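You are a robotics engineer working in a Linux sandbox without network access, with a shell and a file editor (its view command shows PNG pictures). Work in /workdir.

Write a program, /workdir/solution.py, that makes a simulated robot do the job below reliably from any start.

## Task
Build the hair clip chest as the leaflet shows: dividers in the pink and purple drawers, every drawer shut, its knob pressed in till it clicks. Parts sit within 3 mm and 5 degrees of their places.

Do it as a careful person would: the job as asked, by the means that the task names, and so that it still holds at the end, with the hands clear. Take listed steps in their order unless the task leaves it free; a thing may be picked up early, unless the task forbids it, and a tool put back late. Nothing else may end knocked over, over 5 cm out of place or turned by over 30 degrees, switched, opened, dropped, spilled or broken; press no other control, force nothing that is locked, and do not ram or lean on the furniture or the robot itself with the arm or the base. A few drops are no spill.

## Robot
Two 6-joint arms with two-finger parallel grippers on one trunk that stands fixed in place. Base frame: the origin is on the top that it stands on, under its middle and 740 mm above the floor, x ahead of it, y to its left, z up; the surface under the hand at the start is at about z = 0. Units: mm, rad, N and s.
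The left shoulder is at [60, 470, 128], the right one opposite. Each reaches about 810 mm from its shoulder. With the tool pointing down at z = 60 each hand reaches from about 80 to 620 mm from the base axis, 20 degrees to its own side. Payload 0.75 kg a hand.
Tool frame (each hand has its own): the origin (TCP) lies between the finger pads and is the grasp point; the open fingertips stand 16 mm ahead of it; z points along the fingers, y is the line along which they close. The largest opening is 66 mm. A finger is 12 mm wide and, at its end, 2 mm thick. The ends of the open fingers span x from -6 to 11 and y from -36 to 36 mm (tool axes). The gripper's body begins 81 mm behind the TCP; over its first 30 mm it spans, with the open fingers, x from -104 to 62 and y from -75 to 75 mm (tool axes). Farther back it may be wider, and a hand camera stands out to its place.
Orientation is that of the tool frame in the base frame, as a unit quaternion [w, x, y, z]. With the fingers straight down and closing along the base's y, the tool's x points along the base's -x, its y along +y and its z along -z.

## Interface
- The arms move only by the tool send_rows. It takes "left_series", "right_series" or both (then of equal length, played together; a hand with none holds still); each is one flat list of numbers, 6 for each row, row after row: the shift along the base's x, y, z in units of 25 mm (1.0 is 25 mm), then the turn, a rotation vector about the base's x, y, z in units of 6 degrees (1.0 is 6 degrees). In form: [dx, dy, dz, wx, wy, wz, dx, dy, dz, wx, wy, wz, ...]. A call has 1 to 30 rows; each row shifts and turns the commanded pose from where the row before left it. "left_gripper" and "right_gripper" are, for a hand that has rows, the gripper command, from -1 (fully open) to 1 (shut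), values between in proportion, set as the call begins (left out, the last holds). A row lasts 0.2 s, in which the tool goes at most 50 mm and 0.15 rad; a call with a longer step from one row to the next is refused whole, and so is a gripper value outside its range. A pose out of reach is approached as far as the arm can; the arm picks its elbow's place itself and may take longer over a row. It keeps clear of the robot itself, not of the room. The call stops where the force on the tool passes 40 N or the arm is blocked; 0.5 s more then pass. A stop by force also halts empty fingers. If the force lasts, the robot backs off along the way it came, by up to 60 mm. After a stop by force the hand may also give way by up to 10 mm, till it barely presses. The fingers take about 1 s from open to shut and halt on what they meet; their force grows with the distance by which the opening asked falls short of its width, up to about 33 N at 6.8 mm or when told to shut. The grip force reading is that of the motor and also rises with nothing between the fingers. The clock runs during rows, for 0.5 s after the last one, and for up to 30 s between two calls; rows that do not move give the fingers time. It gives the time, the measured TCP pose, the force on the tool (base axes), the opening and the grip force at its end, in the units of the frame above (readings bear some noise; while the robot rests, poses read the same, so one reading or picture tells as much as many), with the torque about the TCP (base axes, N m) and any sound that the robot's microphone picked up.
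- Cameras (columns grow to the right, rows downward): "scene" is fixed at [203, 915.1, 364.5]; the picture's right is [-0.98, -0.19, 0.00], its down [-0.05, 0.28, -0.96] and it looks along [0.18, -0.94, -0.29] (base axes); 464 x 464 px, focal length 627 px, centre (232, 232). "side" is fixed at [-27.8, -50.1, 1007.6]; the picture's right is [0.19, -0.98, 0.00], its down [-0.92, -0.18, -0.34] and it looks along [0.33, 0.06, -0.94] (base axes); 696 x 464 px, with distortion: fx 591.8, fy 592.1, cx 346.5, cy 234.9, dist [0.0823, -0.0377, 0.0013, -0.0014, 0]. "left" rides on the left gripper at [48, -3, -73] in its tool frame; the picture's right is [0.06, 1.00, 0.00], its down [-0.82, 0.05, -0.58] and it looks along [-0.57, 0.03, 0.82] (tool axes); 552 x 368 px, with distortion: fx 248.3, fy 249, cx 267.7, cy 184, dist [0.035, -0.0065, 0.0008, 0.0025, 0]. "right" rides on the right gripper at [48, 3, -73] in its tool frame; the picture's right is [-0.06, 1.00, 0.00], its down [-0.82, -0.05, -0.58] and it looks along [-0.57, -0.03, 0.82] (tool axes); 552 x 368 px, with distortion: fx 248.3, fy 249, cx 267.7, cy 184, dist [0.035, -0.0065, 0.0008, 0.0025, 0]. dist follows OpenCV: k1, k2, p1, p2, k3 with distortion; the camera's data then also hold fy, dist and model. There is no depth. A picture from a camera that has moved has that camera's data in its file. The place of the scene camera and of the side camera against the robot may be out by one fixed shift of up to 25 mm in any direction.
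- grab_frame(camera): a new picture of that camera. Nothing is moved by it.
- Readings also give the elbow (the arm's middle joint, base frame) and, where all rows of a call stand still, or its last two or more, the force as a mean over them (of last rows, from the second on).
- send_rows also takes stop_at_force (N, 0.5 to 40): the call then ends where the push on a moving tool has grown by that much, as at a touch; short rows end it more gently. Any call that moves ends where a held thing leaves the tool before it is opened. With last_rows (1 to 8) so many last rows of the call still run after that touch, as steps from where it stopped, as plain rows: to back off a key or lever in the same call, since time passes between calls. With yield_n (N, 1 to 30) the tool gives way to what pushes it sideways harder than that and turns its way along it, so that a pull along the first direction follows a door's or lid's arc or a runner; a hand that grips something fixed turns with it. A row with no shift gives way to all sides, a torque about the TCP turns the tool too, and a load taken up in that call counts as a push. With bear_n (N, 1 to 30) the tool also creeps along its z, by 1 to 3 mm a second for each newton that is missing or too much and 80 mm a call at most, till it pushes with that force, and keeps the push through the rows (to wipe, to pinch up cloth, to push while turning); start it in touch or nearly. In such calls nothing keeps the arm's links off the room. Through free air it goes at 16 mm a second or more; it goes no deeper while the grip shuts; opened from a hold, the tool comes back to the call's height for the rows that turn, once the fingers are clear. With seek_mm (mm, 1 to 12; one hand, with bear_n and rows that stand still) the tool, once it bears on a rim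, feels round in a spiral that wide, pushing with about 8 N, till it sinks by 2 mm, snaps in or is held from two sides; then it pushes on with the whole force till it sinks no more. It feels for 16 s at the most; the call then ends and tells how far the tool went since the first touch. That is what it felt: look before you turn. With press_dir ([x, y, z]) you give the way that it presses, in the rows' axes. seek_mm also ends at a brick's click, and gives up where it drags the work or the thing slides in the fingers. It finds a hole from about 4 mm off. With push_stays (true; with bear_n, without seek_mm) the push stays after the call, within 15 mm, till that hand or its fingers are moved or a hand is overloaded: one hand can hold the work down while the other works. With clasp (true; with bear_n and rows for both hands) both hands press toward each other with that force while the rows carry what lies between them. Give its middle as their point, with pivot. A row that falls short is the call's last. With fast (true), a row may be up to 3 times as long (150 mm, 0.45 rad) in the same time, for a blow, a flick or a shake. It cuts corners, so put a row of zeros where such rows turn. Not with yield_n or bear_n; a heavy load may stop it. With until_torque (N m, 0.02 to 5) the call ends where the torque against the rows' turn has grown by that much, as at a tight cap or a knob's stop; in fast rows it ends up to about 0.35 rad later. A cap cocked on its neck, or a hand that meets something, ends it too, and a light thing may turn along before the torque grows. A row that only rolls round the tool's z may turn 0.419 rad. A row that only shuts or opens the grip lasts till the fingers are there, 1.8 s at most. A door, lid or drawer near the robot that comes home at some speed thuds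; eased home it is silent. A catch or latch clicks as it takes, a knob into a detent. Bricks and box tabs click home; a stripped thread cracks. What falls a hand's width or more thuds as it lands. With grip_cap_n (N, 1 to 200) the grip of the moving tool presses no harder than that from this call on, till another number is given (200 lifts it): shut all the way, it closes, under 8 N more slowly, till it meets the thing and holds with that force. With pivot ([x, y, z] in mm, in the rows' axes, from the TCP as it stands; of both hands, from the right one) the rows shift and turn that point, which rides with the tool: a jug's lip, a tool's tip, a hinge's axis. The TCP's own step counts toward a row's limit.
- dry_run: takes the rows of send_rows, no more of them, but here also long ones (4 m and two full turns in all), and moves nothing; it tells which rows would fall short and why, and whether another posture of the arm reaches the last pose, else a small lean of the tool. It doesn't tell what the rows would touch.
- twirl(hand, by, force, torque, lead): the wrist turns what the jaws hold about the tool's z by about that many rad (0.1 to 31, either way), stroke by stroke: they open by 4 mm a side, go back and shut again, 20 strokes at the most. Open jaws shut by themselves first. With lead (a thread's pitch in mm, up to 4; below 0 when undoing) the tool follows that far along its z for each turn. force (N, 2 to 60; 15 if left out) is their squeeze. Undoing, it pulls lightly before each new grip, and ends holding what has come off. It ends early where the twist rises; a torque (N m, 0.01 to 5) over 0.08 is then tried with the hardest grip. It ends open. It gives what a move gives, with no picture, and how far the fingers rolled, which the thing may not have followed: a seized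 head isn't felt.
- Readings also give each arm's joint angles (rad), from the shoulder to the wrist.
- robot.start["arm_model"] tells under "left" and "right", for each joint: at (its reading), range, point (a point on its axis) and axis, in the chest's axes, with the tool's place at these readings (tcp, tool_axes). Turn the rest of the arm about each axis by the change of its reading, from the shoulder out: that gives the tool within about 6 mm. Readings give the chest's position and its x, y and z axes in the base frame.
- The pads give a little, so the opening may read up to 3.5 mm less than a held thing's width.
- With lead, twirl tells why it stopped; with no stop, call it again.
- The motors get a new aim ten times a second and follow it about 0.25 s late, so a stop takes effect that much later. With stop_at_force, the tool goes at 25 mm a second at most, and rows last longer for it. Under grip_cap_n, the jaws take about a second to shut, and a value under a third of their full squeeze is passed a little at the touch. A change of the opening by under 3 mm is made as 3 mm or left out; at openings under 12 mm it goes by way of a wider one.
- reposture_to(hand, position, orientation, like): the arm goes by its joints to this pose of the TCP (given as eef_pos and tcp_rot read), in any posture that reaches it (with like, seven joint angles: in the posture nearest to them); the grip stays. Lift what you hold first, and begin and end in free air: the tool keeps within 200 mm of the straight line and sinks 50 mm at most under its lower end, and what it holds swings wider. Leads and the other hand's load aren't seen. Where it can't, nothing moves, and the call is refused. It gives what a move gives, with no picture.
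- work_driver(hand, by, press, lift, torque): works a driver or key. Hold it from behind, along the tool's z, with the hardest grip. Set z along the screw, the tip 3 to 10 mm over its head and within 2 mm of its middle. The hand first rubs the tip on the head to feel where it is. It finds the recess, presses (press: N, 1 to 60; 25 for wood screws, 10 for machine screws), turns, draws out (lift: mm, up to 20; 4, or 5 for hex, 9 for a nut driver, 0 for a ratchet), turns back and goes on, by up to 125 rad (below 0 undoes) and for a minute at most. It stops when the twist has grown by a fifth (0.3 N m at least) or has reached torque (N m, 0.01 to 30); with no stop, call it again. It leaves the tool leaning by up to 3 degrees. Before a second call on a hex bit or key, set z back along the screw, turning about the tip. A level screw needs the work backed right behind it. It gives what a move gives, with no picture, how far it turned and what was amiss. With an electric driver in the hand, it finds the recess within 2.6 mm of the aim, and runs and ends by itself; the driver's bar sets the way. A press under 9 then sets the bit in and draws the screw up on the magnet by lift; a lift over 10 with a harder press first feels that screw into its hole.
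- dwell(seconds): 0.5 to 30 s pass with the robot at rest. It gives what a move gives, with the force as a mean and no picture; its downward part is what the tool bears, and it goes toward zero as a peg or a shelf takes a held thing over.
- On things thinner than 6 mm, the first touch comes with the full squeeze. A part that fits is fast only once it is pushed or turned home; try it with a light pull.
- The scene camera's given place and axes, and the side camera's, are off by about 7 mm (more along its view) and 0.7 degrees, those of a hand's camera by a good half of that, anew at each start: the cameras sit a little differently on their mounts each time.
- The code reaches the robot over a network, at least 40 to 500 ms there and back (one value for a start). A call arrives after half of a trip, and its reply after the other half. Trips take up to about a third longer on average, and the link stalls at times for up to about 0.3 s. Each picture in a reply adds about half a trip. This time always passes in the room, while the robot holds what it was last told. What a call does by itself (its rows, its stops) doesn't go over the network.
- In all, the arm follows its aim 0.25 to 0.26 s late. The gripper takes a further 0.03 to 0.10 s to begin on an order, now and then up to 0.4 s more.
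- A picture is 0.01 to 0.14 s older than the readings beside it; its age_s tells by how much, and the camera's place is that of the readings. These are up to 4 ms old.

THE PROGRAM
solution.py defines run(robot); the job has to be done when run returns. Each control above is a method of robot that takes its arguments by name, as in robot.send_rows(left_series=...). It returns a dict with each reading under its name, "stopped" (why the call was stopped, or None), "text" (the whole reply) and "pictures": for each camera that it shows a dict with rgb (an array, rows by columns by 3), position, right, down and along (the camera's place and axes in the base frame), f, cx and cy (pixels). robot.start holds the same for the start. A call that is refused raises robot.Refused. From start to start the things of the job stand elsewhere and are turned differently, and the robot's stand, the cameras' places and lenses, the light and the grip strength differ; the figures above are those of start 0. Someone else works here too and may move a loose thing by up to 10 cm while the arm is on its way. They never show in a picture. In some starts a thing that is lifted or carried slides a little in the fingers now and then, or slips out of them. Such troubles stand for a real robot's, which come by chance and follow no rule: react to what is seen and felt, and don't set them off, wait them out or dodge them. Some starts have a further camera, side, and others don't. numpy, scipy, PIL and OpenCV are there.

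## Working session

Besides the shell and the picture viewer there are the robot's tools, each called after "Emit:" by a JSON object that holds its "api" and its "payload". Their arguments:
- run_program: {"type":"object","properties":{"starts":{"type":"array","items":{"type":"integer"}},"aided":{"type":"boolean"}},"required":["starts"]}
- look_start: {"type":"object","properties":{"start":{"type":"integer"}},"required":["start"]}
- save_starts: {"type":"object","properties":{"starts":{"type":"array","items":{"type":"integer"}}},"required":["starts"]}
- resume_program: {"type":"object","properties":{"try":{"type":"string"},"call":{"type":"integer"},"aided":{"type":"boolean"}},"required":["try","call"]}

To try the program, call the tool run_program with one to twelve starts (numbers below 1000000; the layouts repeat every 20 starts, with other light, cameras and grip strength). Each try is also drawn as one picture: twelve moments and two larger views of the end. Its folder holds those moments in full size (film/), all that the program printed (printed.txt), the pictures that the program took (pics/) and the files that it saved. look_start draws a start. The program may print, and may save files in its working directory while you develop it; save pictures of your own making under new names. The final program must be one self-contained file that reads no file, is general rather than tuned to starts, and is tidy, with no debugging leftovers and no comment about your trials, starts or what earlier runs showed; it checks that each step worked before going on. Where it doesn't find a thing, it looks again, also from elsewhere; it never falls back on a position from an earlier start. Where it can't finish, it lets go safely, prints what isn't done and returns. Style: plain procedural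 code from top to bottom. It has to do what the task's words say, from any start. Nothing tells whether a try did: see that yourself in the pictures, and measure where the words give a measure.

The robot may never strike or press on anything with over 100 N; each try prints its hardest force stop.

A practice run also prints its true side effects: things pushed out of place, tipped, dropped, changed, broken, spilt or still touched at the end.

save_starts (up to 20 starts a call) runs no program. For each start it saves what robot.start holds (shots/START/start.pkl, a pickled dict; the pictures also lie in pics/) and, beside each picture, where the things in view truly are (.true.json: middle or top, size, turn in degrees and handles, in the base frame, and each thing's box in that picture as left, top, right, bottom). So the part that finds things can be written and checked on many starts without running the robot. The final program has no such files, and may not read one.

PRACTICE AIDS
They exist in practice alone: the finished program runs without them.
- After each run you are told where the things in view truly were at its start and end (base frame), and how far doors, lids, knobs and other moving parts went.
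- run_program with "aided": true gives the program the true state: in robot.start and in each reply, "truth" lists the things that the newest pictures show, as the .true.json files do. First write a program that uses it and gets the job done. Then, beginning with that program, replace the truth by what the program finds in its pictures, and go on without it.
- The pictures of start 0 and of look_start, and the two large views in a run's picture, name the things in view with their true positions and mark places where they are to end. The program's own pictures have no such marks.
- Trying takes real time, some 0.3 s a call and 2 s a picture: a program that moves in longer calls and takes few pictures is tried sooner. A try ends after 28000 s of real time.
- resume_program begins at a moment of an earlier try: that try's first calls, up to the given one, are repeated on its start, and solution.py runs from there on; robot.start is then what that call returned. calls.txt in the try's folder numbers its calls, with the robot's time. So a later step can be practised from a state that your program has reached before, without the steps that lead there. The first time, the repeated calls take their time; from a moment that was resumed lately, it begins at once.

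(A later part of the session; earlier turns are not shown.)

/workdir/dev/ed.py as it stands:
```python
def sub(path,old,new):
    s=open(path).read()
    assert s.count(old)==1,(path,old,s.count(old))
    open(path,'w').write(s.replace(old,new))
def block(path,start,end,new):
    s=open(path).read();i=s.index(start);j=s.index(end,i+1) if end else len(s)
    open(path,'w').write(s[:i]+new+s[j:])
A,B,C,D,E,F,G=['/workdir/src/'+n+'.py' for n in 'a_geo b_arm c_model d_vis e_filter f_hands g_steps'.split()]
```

```bash
cd /workdir; sed -n 1625,2083p solution.py
```

```text
                if action is back_out or (held(hand) and parts[held(hand)]["kind"] != "divider"):
                    action(robot, hand)
            except (Trouble, robot.Refused) as trouble:
                print("Trouble:", trouble)


# ---------------------------------------------------------------- the steps of the leaflet

def chest_spot():
    """Where both arms reach the chest, clear of the trays on either side, and the middle of the lane between those."""
    y = where("base")[1, 3]
    spans = [np.array(bounds(parts[name]["kind"], where(name)))[:, 1] for name in known() if name != "base"]
    # The second nearest part on each side counts, so that one false sighting does no harm.
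    right = sorted([y - 200] * 2 + [high for _, high in spans if high < y])[-2]
    left = sorted([y + 200] * 2 + [low for low, _ in spans if low > y])[1]
    y = min(max(0, right + 115), left - 133)
    return shift(346 + 0.22 * min(y, 0), y) @ spin(Z, -90 + 0.28 * min(y, 0)), (left + right) / 2


def base_route(hand, G, share):
    """The base's poses on the way to its spot. It makes a share of its turn in the lane, the way that the wrist can."""
    start, (spot, lane) = where("base"), chest_spot()
    ends = [solve(hand, T @ G) for T in (start, spot)]
    turn = 0.0
    if share == 1 and ends[0] is not None and ends[1] is not None:
        turn = np.degrees(ends[0][5] - ends[1][5]) * jacobian(hand, ends[0])[1][5, 5]
    turn = share * (turn + wrap(heading(spot) - heading(start) - turn))
    stops = [(lane, f) for f in (0, 1 / 3, 2 / 3, 1)] + [(spot[1, 3], 1)]
    route = [shift(spot[0, 3], y, start[2, 3] + 6) @ spin(Z, heading(start) + turn * f) for y, f in stops]
    return [start, shift(z=6) @ start] + route


def plan_base():
    """The hand, the grasp and the share of the turn that take the base toward its spot with least strain."""
    plans = []
    for G, cost in GRIPS["base"][0]:
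        for hand in arms if not cramped(where("base") @ G, "base") else ():
            for share in (1, 0.5, 0):
                route = base_route(hand, G, share)
                poses = [T @ G for T in route] + [route[0] @ G @ shift(z=-65), shift(z=70) @ route[-1] @ G]
                plans.append((cost + 3 * (1 - share) + strain(hand, *poses) / 3, hand, G, share))
    best = min(plans, key=lambda plan: plan[0], default=[np.inf])
    if best[0] == np.inf:
        raise Trouble("the base is out of reach")
    return best[1:]


def slide_base(robot, hand, G, share):
    """Takes the base by its middle wall and leads it just over the table."""
    pick(robot, hand, "base", G, *GRIPS["base"][1:])
    route = base_route(hand, inverse(parts["base"]["pose"]), share)
    table = route[0][2, 3]
    try:
        press(robot, hand, *[holding("base", T) for T in route], pace=12)
        beyond = pose(np.clip(route[-1][:3, 3] - where("base")[:3, 3], -15, 15) * (X + Y)) @ route[-1]
        press(robot, hand, holding("base", route[-1]), holding("base", beyond), pace=5)
        press(robot, hand, holding("base", beyond), shift(z=table - where("base")[2, 3]) @ tool(hand), pace=5)
    finally:
        put("base", shift(*where("base")[:2, 3], table) @ spin(Z, heading(where("base"))),
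            sigmas(np.array([3, 3, 1]), np.array([0.3, 0.3, 2])))
        set_grip(robot, hand, 40)
        move(robot, hand, shift(z=70) @ tool(hand))
    find(robot, hand, "base")


def place_base(robot):
    """Brings the base to where both arms reach it, with its front toward the robot."""
    find(robot, "left", "base")
    view = look_down(robot, "right", where("base")[:3, 3], 230)
    if view:
        sight(view, "base")
    for _ in range(3):
        spot = chest_spot()[0]
        slide_base(robot, *plan_base())
        if norm(offset("base", spot)) < 14 and abs(wrap(heading(where("base")) - heading(spot))) < 8:
            break
    else:
        raise Trouble("the base does not follow")
    parts["base"]["built"] = True
    # The plinth tells the base from a tier, but its edges are too soft for fine work.
    edges = shape("base")["edges"]
    shape("base")["edges"] = edges[edges[:, 2] > PLINTH + 0.1]


def seat_on(storey):
    """The pose of the tier or top that sits on the storey, in the storey's axes."""
    return shift(z=STOREY + PLINTH * (storey == "base"))


def drawer_place(storey, side):
    """A shut drawer's pose in the axes of its storey."""
    return shift(31.5 * side, -2.0, 3.5 + PLINTH * (storey == "base"))


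def put_drawer(robot, colour, storey, side):
    """Slides a drawer in as far as the fingers let it go."""
    hand, rear = "right", (0, 47, 10)

    def at(out, up=0.0):
        return where(storey) @ drawer_place(storey, side) @ shift(0, -out, up)

    name = fetch(robot, hand, colour, at(110), at(30))
    travel(robot, hand, holding(name, at(125, 20)))
    must_see(robot, hand, name, storey)
    arms[hand]["way_out"] = [holding(name, at(105, 3))]
    move(robot, hand, holding(name, at(105, 3)), holding(name, at(99, 2.5)), pace=8)
    work_in(robot, hand, name, lambda: at(95, 2.5), Y, [storey, name], point=rear)
    press(robot, hand, *[holding(name, at(out, up)) for out, up in ((90, 2.5), (80, 2), (30, 2), (28, -0.5))], pace=5)
    out = -offset(name, at(0))[1]
    if out > 38:
        raise Trouble(name + " sticks")
    set_grip(robot, hand, 66)
    attach(name, storey, drawer_place(storey, side) @ shift(y=-out), sigmas(np.array([0.4, 2, 0.3]), 0.4))
    arms[hand]["way_out"] = []
    return name


def shut_drawer(robot, name, storey, side):
    """Pushes the drawer home with the fingertips."""
    hand = "right"
    tip = shift(0, -47, 17) @ spin(Z, 90) @ spin(Y, -25) @ DOWN @ shift(2.3, 0, -15.5)

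    def at(out, up=0.0):
        return where(storey) @ drawer_place(storey, side) @ shift(0, -out, up)

    sight_all(robot, hand, storey, name)
    out = -offset(name, at(0))[1]
    move(robot, hand, shift(z=30) @ tool(hand), at(out + 12, 32) @ tip, at(out + 8) @ tip, pace=10)
    set_grip(robot, hand, 24)
    press(robot, hand, at(out + 8) @ tip, at(min(out, 8)) @ tip, at(-2.5) @ tip, at(-2.5) @ tip, pace=4)
    attach(name, storey, drawer_place(storey, side), sigmas(np.array([0.4, 1.5, 0.3]), 0.3))
    above = [(tip @ spin(Y, 25 - lean), lean / 100) for lean in (0, 12, 25)]
    move(robot, hand, at(15) @ tip, at(15, 60) @ easiest(hand, above, at(15, 30))[0], pace=12)
    set_grip(robot, hand, 66)
    must_see(robot, hand, storey, name)
    if offset(name, at(0))[1] < -2:
        raise Trouble(name + " is not shut")


def put_divider(robot, drawer, storey):
    """Leads a divider between the drawer's ribs and lets it slide down."""
    hand = "left"

    def at(z, forward=0):
        return where(drawer) @ shift(0, DIVIDER_PLACE[1, 3] - forward, z)

    name = fetch(robot, hand, "divider", at(12))
    travel(robot, hand, holding(name, at(52, 36)))
    must_see(robot, hand, storey, drawer, name)
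    arms[hand]["way_out"] = [holding(name, at(48))]
    move(robot, hand, holding(name, at(48)), holding(name, at(38)), pace=6)
    work_in(robot, hand, name, lambda: at(DRAWER_HEIGHT), -Z, [storey, drawer, name], push=4.5)
    work_in(robot, hand, name, lambda: at(RIB_HEIGHT), -Z, [storey, drawer, name], depth=3)
    # The fingertips stay above the storey's walls, as they would wedge between those when they open.
    for _ in range(4):
        rise = (where(storey) @ seat_on(storey))[2, 3] + 2.5 - carry(tool(hand), FINGER_LINES.reshape(-1, 3))[:, 2].min()
        if abs(rise) < 2:
            break
        press(robot, hand, tool(hand), shift(z=rise) @ tool(hand))
    sight_all(robot, hand, storey, drawer, name)
    if abs(offset(name, at(0))[1]) > 4 or offset(name, at(RIB_HEIGHT))[2] > -2:
        raise Trouble(name + " has missed its slot")
    set_grip(robot, hand, 53)
    attach(name, drawer, DIVIDER_PLACE, sigmas(np.array([0.7, 0.7, 3]), 1))
    arms[hand]["way_out"] = []
    return name


def divider_rise(robot, name, drawer, storey):
    """How high the divider stands over the drawer's floor, as seen from above; infinite if it does not show."""
    set_grip(robot, "left", 62)
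    view = look(robot, "left")
    if not (sight(view, storey) and sight(view, drawer)):
        raise Trouble(drawer + " is not where it was")
    attach(name, drawer, DIVIDER_PLACE, sigmas(np.array([0.2, 0.2, 4]), 0.7))
    seen = sight(view, name, (0,))
    return offset(name, where(drawer) @ DIVIDER_PLACE)[2] if seen else np.inf


def seat_divider(robot, name, drawer, storey):
    """Checks that the divider stands on the drawer's floor, and presses it down if not."""
    hand = "left"
    above = shift(z=where(drawer)[2, 3] + 71 - tool(hand)[2, 3]) @ tool(hand)
    move(robot, hand, above, pace=8)
    if divider_rise(robot, name, drawer, storey) > 2:
        tip = above.copy()
        tip[:3, 3] = carry(where(drawer) @ DIVIDER_PLACE, (0, 0, 28)) - tip[:3, :3] @ (3, 0, 15.5)
        set_grip(robot, hand, 16)
        move(robot, hand, shift(z=20) @ tip, pace=8)
        press(robot, hand, shift(z=20) @ tip, shift(z=-5) @ tip, pace=3)
        touch = tool(hand)[2, 3] - tip[2, 3]
        move(robot, hand, above, pace=8)
        if divider_rise(robot, name, drawer, storey) > 3 and touch > 5.5:
            raise Trouble(name + " does not stand in its slot")
    attach(name, drawer, DIVIDER_PLACE, sigmas(0.4, 0.7))


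def watch_seam(robot, storey):
    """Brings the right hand's camera to where it sees the storey's front and side, and what comes down on it."""
    hand, seat = "right", where(storey) @ seat_on(storey)
    stands = [seat @ shift(z=5) @ spin(Z, 180 - bearing) @ spin(Y, -60) @ DOWN @ pose(-PAD) @ shift(18, 0, -170)
              for bearing in (55, 48, 62, 69, 76, 41)]
    stand = stands[int(np.argmin([strain(hand, T, T @ shift(z=-50)) + 0.03 * k for k, T in enumerate(stands)]))]
    set_grip(robot, hand, 66)
    travel(robot, hand, stand @ shift(z=-50))
    arms[hand]["way_out"] = [stand @ shift(z=-50)]
    move(robot, hand, stand)
    must_see(robot, hand, storey)


def gap_under(name, storey):
    """How high the highest corner of a tier or the top stands over its seat."""
    return max(offset(name, where(storey) @ seat_on(storey), (x, y, 0))[2] for x in (-64, 64) for y in (-46, 46))


def put_on(robot, kind, storey):
    """Presses a tier or the top onto the pegs of the storey below, while the other hand's camera watches."""
    hand = "left"

    def at(z):
        return where(storey) @ seat_on(storey) @ shift(z=z)

    name = fetch(robot, hand, kind, at(0))
    watch_seam(robot, storey)
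    travel(robot, hand, holding(name, at(30)))
    must_see(robot, hand, name)
    must_see(robot, "right", storey, name)
    arms[hand]["way_out"] = [holding(name, at(22))]
    move(robot, hand, holding(name, at(22)), holding(name, at(11)), pace=6)
    work_in(robot, hand, name, lambda: at(6), -Z, [storey, name], eye="right", push=3, depth=3, force=14)
    bear(robot, hand, arms[hand]["q"], -8 * Z, -18 * Z)
    bear(robot, hand, arms[hand]["q"], -18 * Z, -2 * Z)
    sight_all(robot, "right", storey, name)
    if gap_under(name, storey) > 2.5:
        raise Trouble(name + " does not go down")
    set_grip(robot, hand, 30)
    attach(name, storey, seat_on(storey), sigmas(0.3, 0.25))
    arms[hand]["way_out"] = []
    return name


def check_on(robot, name, storey):
    """Lifts the hand away and checks that the tier or the top stays on the storey."""
    move(robot, "left", shift(z=where(name)[2, 3] + 90 - tool("left")[2, 3]) @ tool("left"), pace=10)
    must_see(robot, "right", storey, name)
    if gap_under(name, storey) > 2.5:
        raise Trouble(name + " does not sit on " + storey)
    move(robot, "right", tool("right") @ shift(z=-50))
    arms["right"]["way_out"] = []


def hold_down(robot):
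    """Sets the right hand's fingertips on the front of the top and leans on it, so that the chest stands firm."""
    hand = "right"
    if arms[hand]["leaning"] is not None:
        return

    def at(z):
        return where("top") @ shift(0, -24, 10 + z) @ spin(Z, 90) @ spin(X, 25) @ spin(Y, 15) @ DOWN @ shift(2.3, 0, -15.5)

    park(robot, "left")
    set_grip(robot, hand, 66)
    travel(robot, hand, at(45))
    must_see(robot, hand, "top")
    set_grip(robot, hand, 0)
    move(robot, hand, at(6), pace=8)
    press(robot, hand, at(6), at(-3))
    push = -20 * Z - 3 * where("top")[:3, 1]
    bear(robot, hand, arms[hand]["q"], push / 6, push)
    arms[hand]["leaning"] = push


# Where the pin's tip is wiped to, about the hole as it is seen. Along x, the line of sight, that is least certain.
WIPES = ((0, 0), (-4, 0), (0, 0), (4, 0), (4, 2), (0, 2), (-4, 2), (-4, -2), (0, -2), (4, -2), (0, 0), (0, 0))


def hole(drawer, out):
    """The pose of a knob whose pin's tip is so far before the drawer's hole."""
    return where(drawer) @ shift(0, -47 - out, HOLE_HEIGHT) @ spin(X, 90) @ spin(Z, -70) @ shift(z=-0.7)


def ajar(drawer, storey):
    """How far the drawer stands out of its shut place."""
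    return max(0.0, -offset(drawer, where(storey))[1] - 1.5)


def clicked():
    return any("snap" in sound or "click" in sound for sound in sounds)


def pin_depth(name, drawer):
    return -offset(name, hole(drawer, 0))[2]


def lead_pin(robot, name, drawer, storey):
    """Sets the pin on the hole and wipes it about till it sinks in. A drawer that is ajar shuts on the way."""
    hand = "left"
    for _ in range(3):
        sight_all(robot, hand, storey, drawer, name)
        along, out = line_up(robot, hand, name, hole(drawer, 0), -Z, (0, 0)), ajar(drawer, storey)
        press(robot, hand, tool(hand), along(out + 1.5))
        loosen([drawer], sigmas(np.array([0, 0.5 + out / 4, 0]), 0))
        parts[drawer]["pose"] = where(drawer) @ shift(y=out)
        mouth, step = hole(drawer, 0), np.zeros(3)
        inward = -mouth[:3, 2]
        bear(robot, hand, arms[hand]["q"], 0 * inward, 5 * inward)
        for target in WIPES:
            if pin_depth(name, drawer) > 1.2 and not clicked():
                wipe(robot, hand, -unit(step), 8 * inward)
            if pin_depth(name, drawer) > 2.2 or clicked():
                return
            step = mouth[:3, :2] @ (target - offset(name, mouth)[:2])
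            wipe(robot, hand, step, 5 * inward + 2 * unit(step))
        bear(robot, hand, arms[hand]["q"], 5 * inward, 0 * inward)
        press(robot, hand, tool(hand), along(out - 4.5), pace=3)
    raise Trouble(name + " does not find its hole")


def press_home(robot, inward, most):
    """Presses ever harder along a line, with so many N at most, till the knob clicks."""
    hand, start, force = "left", tool("left"), 4
    q = arms[hand]["q"]
    while force < most and not clicked():
        gone = (tool(hand)[:3, 3] - start[:3, 3]) @ inward
        q = readings_for(hand, line(hand, true_joints(hand), [pose(inward * np.clip(gone + 1, 0, 3)) @ start], 50)[-1])
        bear(robot, hand, q, force * inward, (force + 4) * inward)
        force += 4
    bear(robot, hand, q, force * inward, inward)


def beside(drawer, storey):
    """The shift that takes something before the drawer out to the chest's left."""
    return pose(where(storey)[:3, 0] * -(135 + offset(drawer, where(storey))[0]))


def insert_knob(robot, drawer, storey):
    """Brings a knob before the drawer from the side, presses it in and lets go."""
    hand = "left"
    name = fetch(robot, hand, "knob", hole(drawer, 0))
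    hold_down(robot)
    before = holding(name, hole(drawer, 18))
    travel(robot, hand, beside(drawer, storey) @ before)
    arms[hand]["way_out"] = [before, beside(drawer, storey) @ before]
    move(robot, hand, before)
    if drawer in sight_all(robot, hand, storey, drawer, name):
        raise Trouble(drawer + " is not where it was")
    move(robot, hand, holding(name, hole(drawer, 5)), pace=6)
    sounds.clear()
    lead_pin(robot, name, drawer, storey)
    press_home(robot, -hole(drawer, 0)[:3, 2], 20)
    if not clicked():
        sight_all(robot, hand, storey, drawer, name)
        if pin_depth(name, drawer) < 1.8:
            raise Trouble(name + " is not in its hole")
    attach(name, drawer, inverse(where(drawer)) @ hole(drawer, -4.9), sigmas(np.array([0.5, 0.5, 1.5]), 1))
    back = tool(hand) @ shift(z=-28)
    arms[hand]["way_out"] = [back, beside(drawer, storey) @ back]
    set_grip(robot, hand, 30)
    return name


def put_knob(robot, drawer, storey):
    """Fits the drawer's knob, and presses it with the fingertips if it has not clicked or the drawer has crept out."""
    hand = "left"
    name = next((name for name, part in parts.items() if part["kind"] == "knob" and part["carrier"] == drawer), None)
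    if not held(hand):
        hold_down(robot)
    if name:
        back = where(name) @ parts[name]["grasp"] @ shift(z=-28)
        set_grip(robot, hand, 30)
        travel(robot, hand, beside(drawer, storey) @ back)
        arms[hand]["way_out"] = [back, beside(drawer, storey) @ back]
    else:
        name = insert_knob(robot, drawer, storey)
    back, aside = arms[hand]["way_out"]
    move(robot, hand, back, pace=10)
    loosen([drawer, name], sigmas(np.array([0, 1.5, 0]), 0))
    if name in sight_all(robot, hand, storey, name) and not clicked():
        lose(name)
        raise Trouble(name + " has fallen out")
    out = ajar(drawer, storey)
    if out > 1.5 or not clicked():
        tip, inward = where(name) @ parts[name]["grasp"], -hole(drawer, 0)[:3, 2]
        tip[:3, 3] = carry(where(name), (0, 0, 20.2)) - tip[:3, :3] @ (6, 0, 15.5)
        near = pose(-5 * inward) @ tip
        set_grip(robot, hand, 0)
        move(robot, hand, near, pace=8)
        press(robot, hand, near, pose((out + 3) * inward) @ tip, pace=4)
        press_home(robot, inward, 28)
        press(robot, hand, tool(hand), near, back, pace=4)
    if not clicked():
        raise Trouble(name + " does not click")
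    move(robot, hand, aside)
    arms[hand]["way_out"] = []


# ---------------------------------------------------------------- the job

def attempt(robot, step, *arguments):
    """Carries a step out, trying again after trouble."""
    for tries_left in (4, 3, 2, 1, 0):
        try:
            return step(robot, *arguments)
        except (Trouble, robot.Refused) as trouble:
            print("Trouble:", trouble)
            recover(robot, afresh=tries_left in (3, 1))
            if not tries_left:
                raise


def build(robot, to_do):
    """Goes through the leaflet, striking each finished stage off the list."""
    attempt(robot, survey, SURVEY_ROWS[:1])
    attempt(robot, place_base)
    storey, drawers = "base", []
    for colour in DRAWERS:
        pair = []
        for side in (-1, 1):
            pair.append(attempt(robot, put_drawer, colour, storey, side))
            attempt(robot, shut_drawer, pair[-1], storey, side)
        to_do.pop(0)
        if colour != "green":
            for drawer in pair:
                attempt(robot, seat_divider, attempt(robot, put_divider, drawer, storey), drawer, storey)
            to_do.pop(0)
        drawers += [(drawer, storey) for drawer in reversed(pair)]
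        below, storey = storey, attempt(robot, put_on, "top" if colour == "pink" else "tier", storey)
        attempt(robot, check_on, storey, below)
        to_do.pop(0)
    for drawer, storey in drawers:
        attempt(robot, put_knob, drawer, storey)
    to_do.pop(0)


def clear_hands(robot):
    for hand in arms:
        if held(hand):
            set_down(robot, hand)
    for hand in arms:
        park(robot, hand)


def run(robot):
    for state in (arms, parts, belief, strays, maybe_tipped, shapes, sounds):
        state.clear()
    set_up_arms(robot.start)
    set_up_filter(robot.start)
    to_do = ["purple drawers", "their dividers", "first tier", "green drawers", "second tier", "pink drawers",
             "their dividers", "top", "knobs"]
    try:
        for hand in arms:
            take_command(robot, hand)
        build(robot, to_do)
    except (Trouble, robot.Refused):
        print("Not done:", ", ".join(to_do))
    try:
        attempt(robot, clear_hands)
    except (Trouble, robot.Refused):
        print("The hands could not be cleared.")
```

```bash
cd /workdir; sed -n 742,842p solution.py; cp solution.py final_059.py; cp -r src src_059
```

```text
    image, inset = (60 * np.minimum(view["chroma"][..., :1], 0.85), 3) if kind == "knob" else (view["smooth"], 1.5)
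    for reach in (3, 2.5, 2, 1.5, 1.5):
        edge = outline(view, kind, T, blockers)
        pixels, normals = edge["pixels"], edge["normals"]
        if len(pixels) < 12:
            return None
        fine, change = edge_offsets(image, pixels, normals, reach)
        coloured = sample(tint, pixels[:, None] + normals[:, None] * (fine[..., None] - inset))
        coloured = np.where(edge["tinted"][:, None] & (kind != "divider"), np.minimum(1.0, 0.1 + 2 * coloured), 1.0)
        if kind == "knob":
            coloured *= 1 - sample(tint, pixels[:, None] + normals[:, None] * (fine[..., None] + 2.5))
        within, beyond = (sample(view["smooth"], pixels[:, None] + normals[:, None] * (fine[..., None] + s)).sum(2)
                          for s in (-1, 1))
        merit = np.clip(change / 8 - 0.2, 0, 1) * coloured * ((within - beyond) * edge["lit"][:, None] >= 0)
        best = (merit * np.exp(-0.5 * (fine / (0.7 * reach)) ** 2)).argmax(1)[:, None]
        miss, merit = np.take_along_axis(fine, best, 1)[:, 0], np.take_along_axis(merit, best, 1)[:, 0]
        A, step = np.einsum("ni,nij->nj", normals, edge["J"]), np.zeros(6)
        if kind == "knob":
            # Brass glints, so its colour gives the edge, and that lies a little off all round.
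            share = 0.85 * merit / (merit.sum() + 1e-6)
            A, miss = 0.6 * (A - share @ A), 0.6 * (miss - share @ miss)
        noise = np.where(edge["tinted"], 0.35, 1.5)
        for _ in range(4):
            weight = merit * edge["size"] / (1 + ((miss - A @ step) / (0.25 * reach)) ** 2) / noise ** 2
            step = np.linalg.solve(A.T @ (A * weight[:, None]) + prior, A.T @ (weight * miss) + prior @ step_to(T, guess))
        T, miss = nudge(T, step), miss - A @ step
    matched = np.minimum(4 * merit, 1) * np.exp(-0.5 * (miss / 0.6) ** 2) * edge["size"]
    weight /= 1 + np.bincount(edge["line"], weight)[edge["line"]] * (A[:, :3] ** 2).sum(1) * LINE_ERROR ** 2
    U, strength, V = np.linalg.svd(A * np.sqrt(weight)[:, None], full_matrices=False)
    return dict(kind=kind, pose=T, rows=strength[:, None] * V, miss=U.T @ (np.sqrt(weight) * miss), support=matched.sum(),
                quality=matched.sum() / edge["size"].sum(), pixels=pixels, matched=matched / edge["size"])


def fit_part(view, kind, guess, spread, blockers):
    return refine(view, kind, search(view, kind, guess, spread, blockers), guess, spread, blockers)


# ---------------------------------------------------------------- the filter
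# Per arm it keeps 24 numbers: joint offsets, flex under weight, a local joint error, the camera's mount.
# Per part it keeps a pose: in the base frame, or in the tool's axes while a hand holds the part.

parts = {}
belief = {}
strays = {}
maybe_tipped = set()
GOOD_FIT = dict(base=0.5, tier=0.5, top=0.55, purple=0.55, green=0.55, pink=0.55, divider=0.45, knob=0.45)
# How far a part may be off its rest if it has come down on a tray's rim or on another part.
ASKEW = np.diag([0, 0, 6, 0.12, 0.12, 0]) ** 2


def sigmas(along, turn):
    """A covariance from standard deviations along the axes (mm) and about them (degrees)."""
    return np.diag(np.r_[along * np.ones(3), np.radians(turn) * np.ones(3)] ** 2)


def set_up_filter(start):
    for kind, count in COUNTS.items():
        for k in range(count):
            name = kind if count == 1 else "%s %d" % (kind, k + 1)
            parts[name] = dict(kind=kind, slot=48 + 6 * len(parts), pose=np.eye(4), hand=None, carrier=None,
                               lost=True, racked=False, built=False)
    belief["P"] = np.zeros((48 + 6 * len(parts),) * 2)
    for k, (hand, arm) in enumerate(arms.items()):
        picture = start["pictures"][hand]
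        balance_colours(hand, picture)
        arm["slot"] = 24 * k
        block = np.diag(np.r_[[0.04] * 6, [0.0, 0.002, 0.003, 0.02, 0.02, 0.0], [LOCAL_ERROR] * 6, np.zeros(6)] ** 2)
        block[18:, 18:] = find_mount(hand, picture, start)
        belief["P"][24 * k:24 * k + 24, 24 * k:24 * k + 24] = block


def put(name, T, spread, hand=None):
    """Sets a part's pose anew."""
    part, P = parts[name], belief["P"]
    own = slice(part["slot"], part["slot"] + 6)
    P[own], P[:, own] = 0, 0
    P[own, own] = spread
    part.update(pose=T, hand=hand, lost=False)


def loosen(names, spread):
    """Allows that the parts have moved as one, by spread in the axes of the first."""
    G = np.zeros((len(belief["P"]), 6))
    for name in names:
        G[parts[name]["slot"]:parts[name]["slot"] + 6] = adjoint(inverse(where(name)) @ where(names[0]))
    belief["P"] += G @ spread @ G.T


def distrust(hand, angle):
    """Allows that each joint of the arm is off by about this angle more."""
    offsets = arms[hand]["slot"] + np.arange(6)
    belief["P"][offsets, offsets] += angle ** 2


def attach(name, carrier, place, spread):
    """Sets a part down at a place in the axes of another, and counts it to the chest."""
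    put(name, where(carrier) @ place, spread)
    P, A = belief["P"], adjoint(inverse(place))
    own, other = (slice(parts[n]["slot"], parts[n]["slot"] + 6) for n in (name, carrier))
    P[own] = A @ P[other]
    P[:, own] = P[:, other] @ A.T
```

```bash
cd /workdir; python3 - <<'E'
import re,collections
t=open('solution.py').read()
keys=set(re.findall(r'(\w+)=',t))
for m in re.finditer(r'dict\(((?:[^()]|\((?:[^()]|\([^()]*\))*\))*)\)',t):
    for k in re.findall(r'(?:^|[ ,(])(\w+)=',m.group(1)):
        n=len(re.findall(r'"%s"'%k,t))
        if n==0: print('never read',k)
for k in ('matched','pixels','kind','rows','support','rim'):
    print(k,[l.strip()[:110] for l in t.splitlines() if '["%s"]'%k in l and ('fit' in l or 'best' in l)][:4])
E
grep -n "matched\"\|\"pixels\"\]\|fit\[\"kind\"\]" dev/*.py src/*.py | cut -c1-160
```

```text
never read z
never read z
never read z
never read z
never read z
never read z
never read z
never read z
never read matched
matched []
pixels []
kind ['return fit_part(view, parts[name]["kind"], T, spread, blockers_of(hand, name, T))', 'best, merit = None, GOOD_FIT[part["kind"]] - 0.08 * part["built"]', 'shows = fit and fit["support"] > (3 if part["kind"] == "knob" else 8)', 'return fit_part(view, parts[name]["kind"], seen, upright(T, spread), blockers_of(view["hand"], name, seen))']
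rows ['P, A = belief["P"], fit["rows"]', 'A = fit["rows"]']
support ['shows = fit and fit["support"] > (3 if part["kind"] == "knob" else 8)', 'return fit["support"] * (1 - 0.8 * (1 / fit["quality"] - 1)) if fit and fit["quality"] > 0.1 else -np.inf']
rim []
src/d_vis.py:264:        pixels, normals = edge["pixels"], edge["normals"]
```

```bash
cd /workdir; grep -n "matched'\]\|'pixels'\]\|fit\['kind'\]\|f\['kind'\]" dev/*.py src/*.py | cut -c1-140 | head; python3 - <<'E'
exec(open('dev/ed.py').read())
sub(D,'''    return dict(kind=kind, pose=T, rows=strength[:, None] * V, miss=U.T @ (np.sqrt(weight) * miss), support=matched.sum(),
                quality=matched.sum() / edge["size"].sum(), pixels=pixels, matched=matched / edge["size"])
''','''    return dict(pose=T, rows=strength[:, None] * V, miss=U.T @ (np.sqrt(weight) * miss), support=matched.sum(),
                quality=matched.sum() / edge["size"].sum())
''')
E
python3 dev/final.py; grep -n 'fit\["\|best\["\|fits\[' solution.py | grep -o '\["[a-z]*"\]' | sort | uniq -c; cp solution.py final_059.py; rm -rf src_059; cp -r src src_059
```

```text
dev/bund.py:16:        fine,ch=edge_offsets(v['smooth'],e['pixels'],e['normals'],2)
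dev/dbg.py:11:        for u,m in zip(f['pixels'],f['matched']): cv2.circle(im,tuple(np.round(((u+.5)*k-.5)*8).astype(int)),8,(0,255,0) if m>
dev/dbg.py:12:        cv2.putText(im,'%s %.2f'%(f['kind'][:3],f['quality']),tuple((f['pixels'].mean(0)*k-(30,0)).astype(int)),0,.45,(255,0,0
dev/k1.py:8:    c=f['pixels'].mean(0).astype(int);k=8;r=22
dev/k1.py:13:        for p,m in zip(f['pixels'],f['matched']): cv2.circle(im,tuple(((p-c+r+.5)*k).astype(int)),2,(0,255,0) if m>.4 else (0,0
dev/s4.py:9:print([f['matched'].round(1) for f in F[:1]])
unused top ['run']
2083 lines; longest 125
      1 ["base"]
      1 ["built"]
      1 ["edges"]
      1 ["hand"]
      1 ["kind"]
      2 ["miss"]
      5 ["pose"]
      9 ["quality"]
      2 ["rows"]
      2 ["support"]
```

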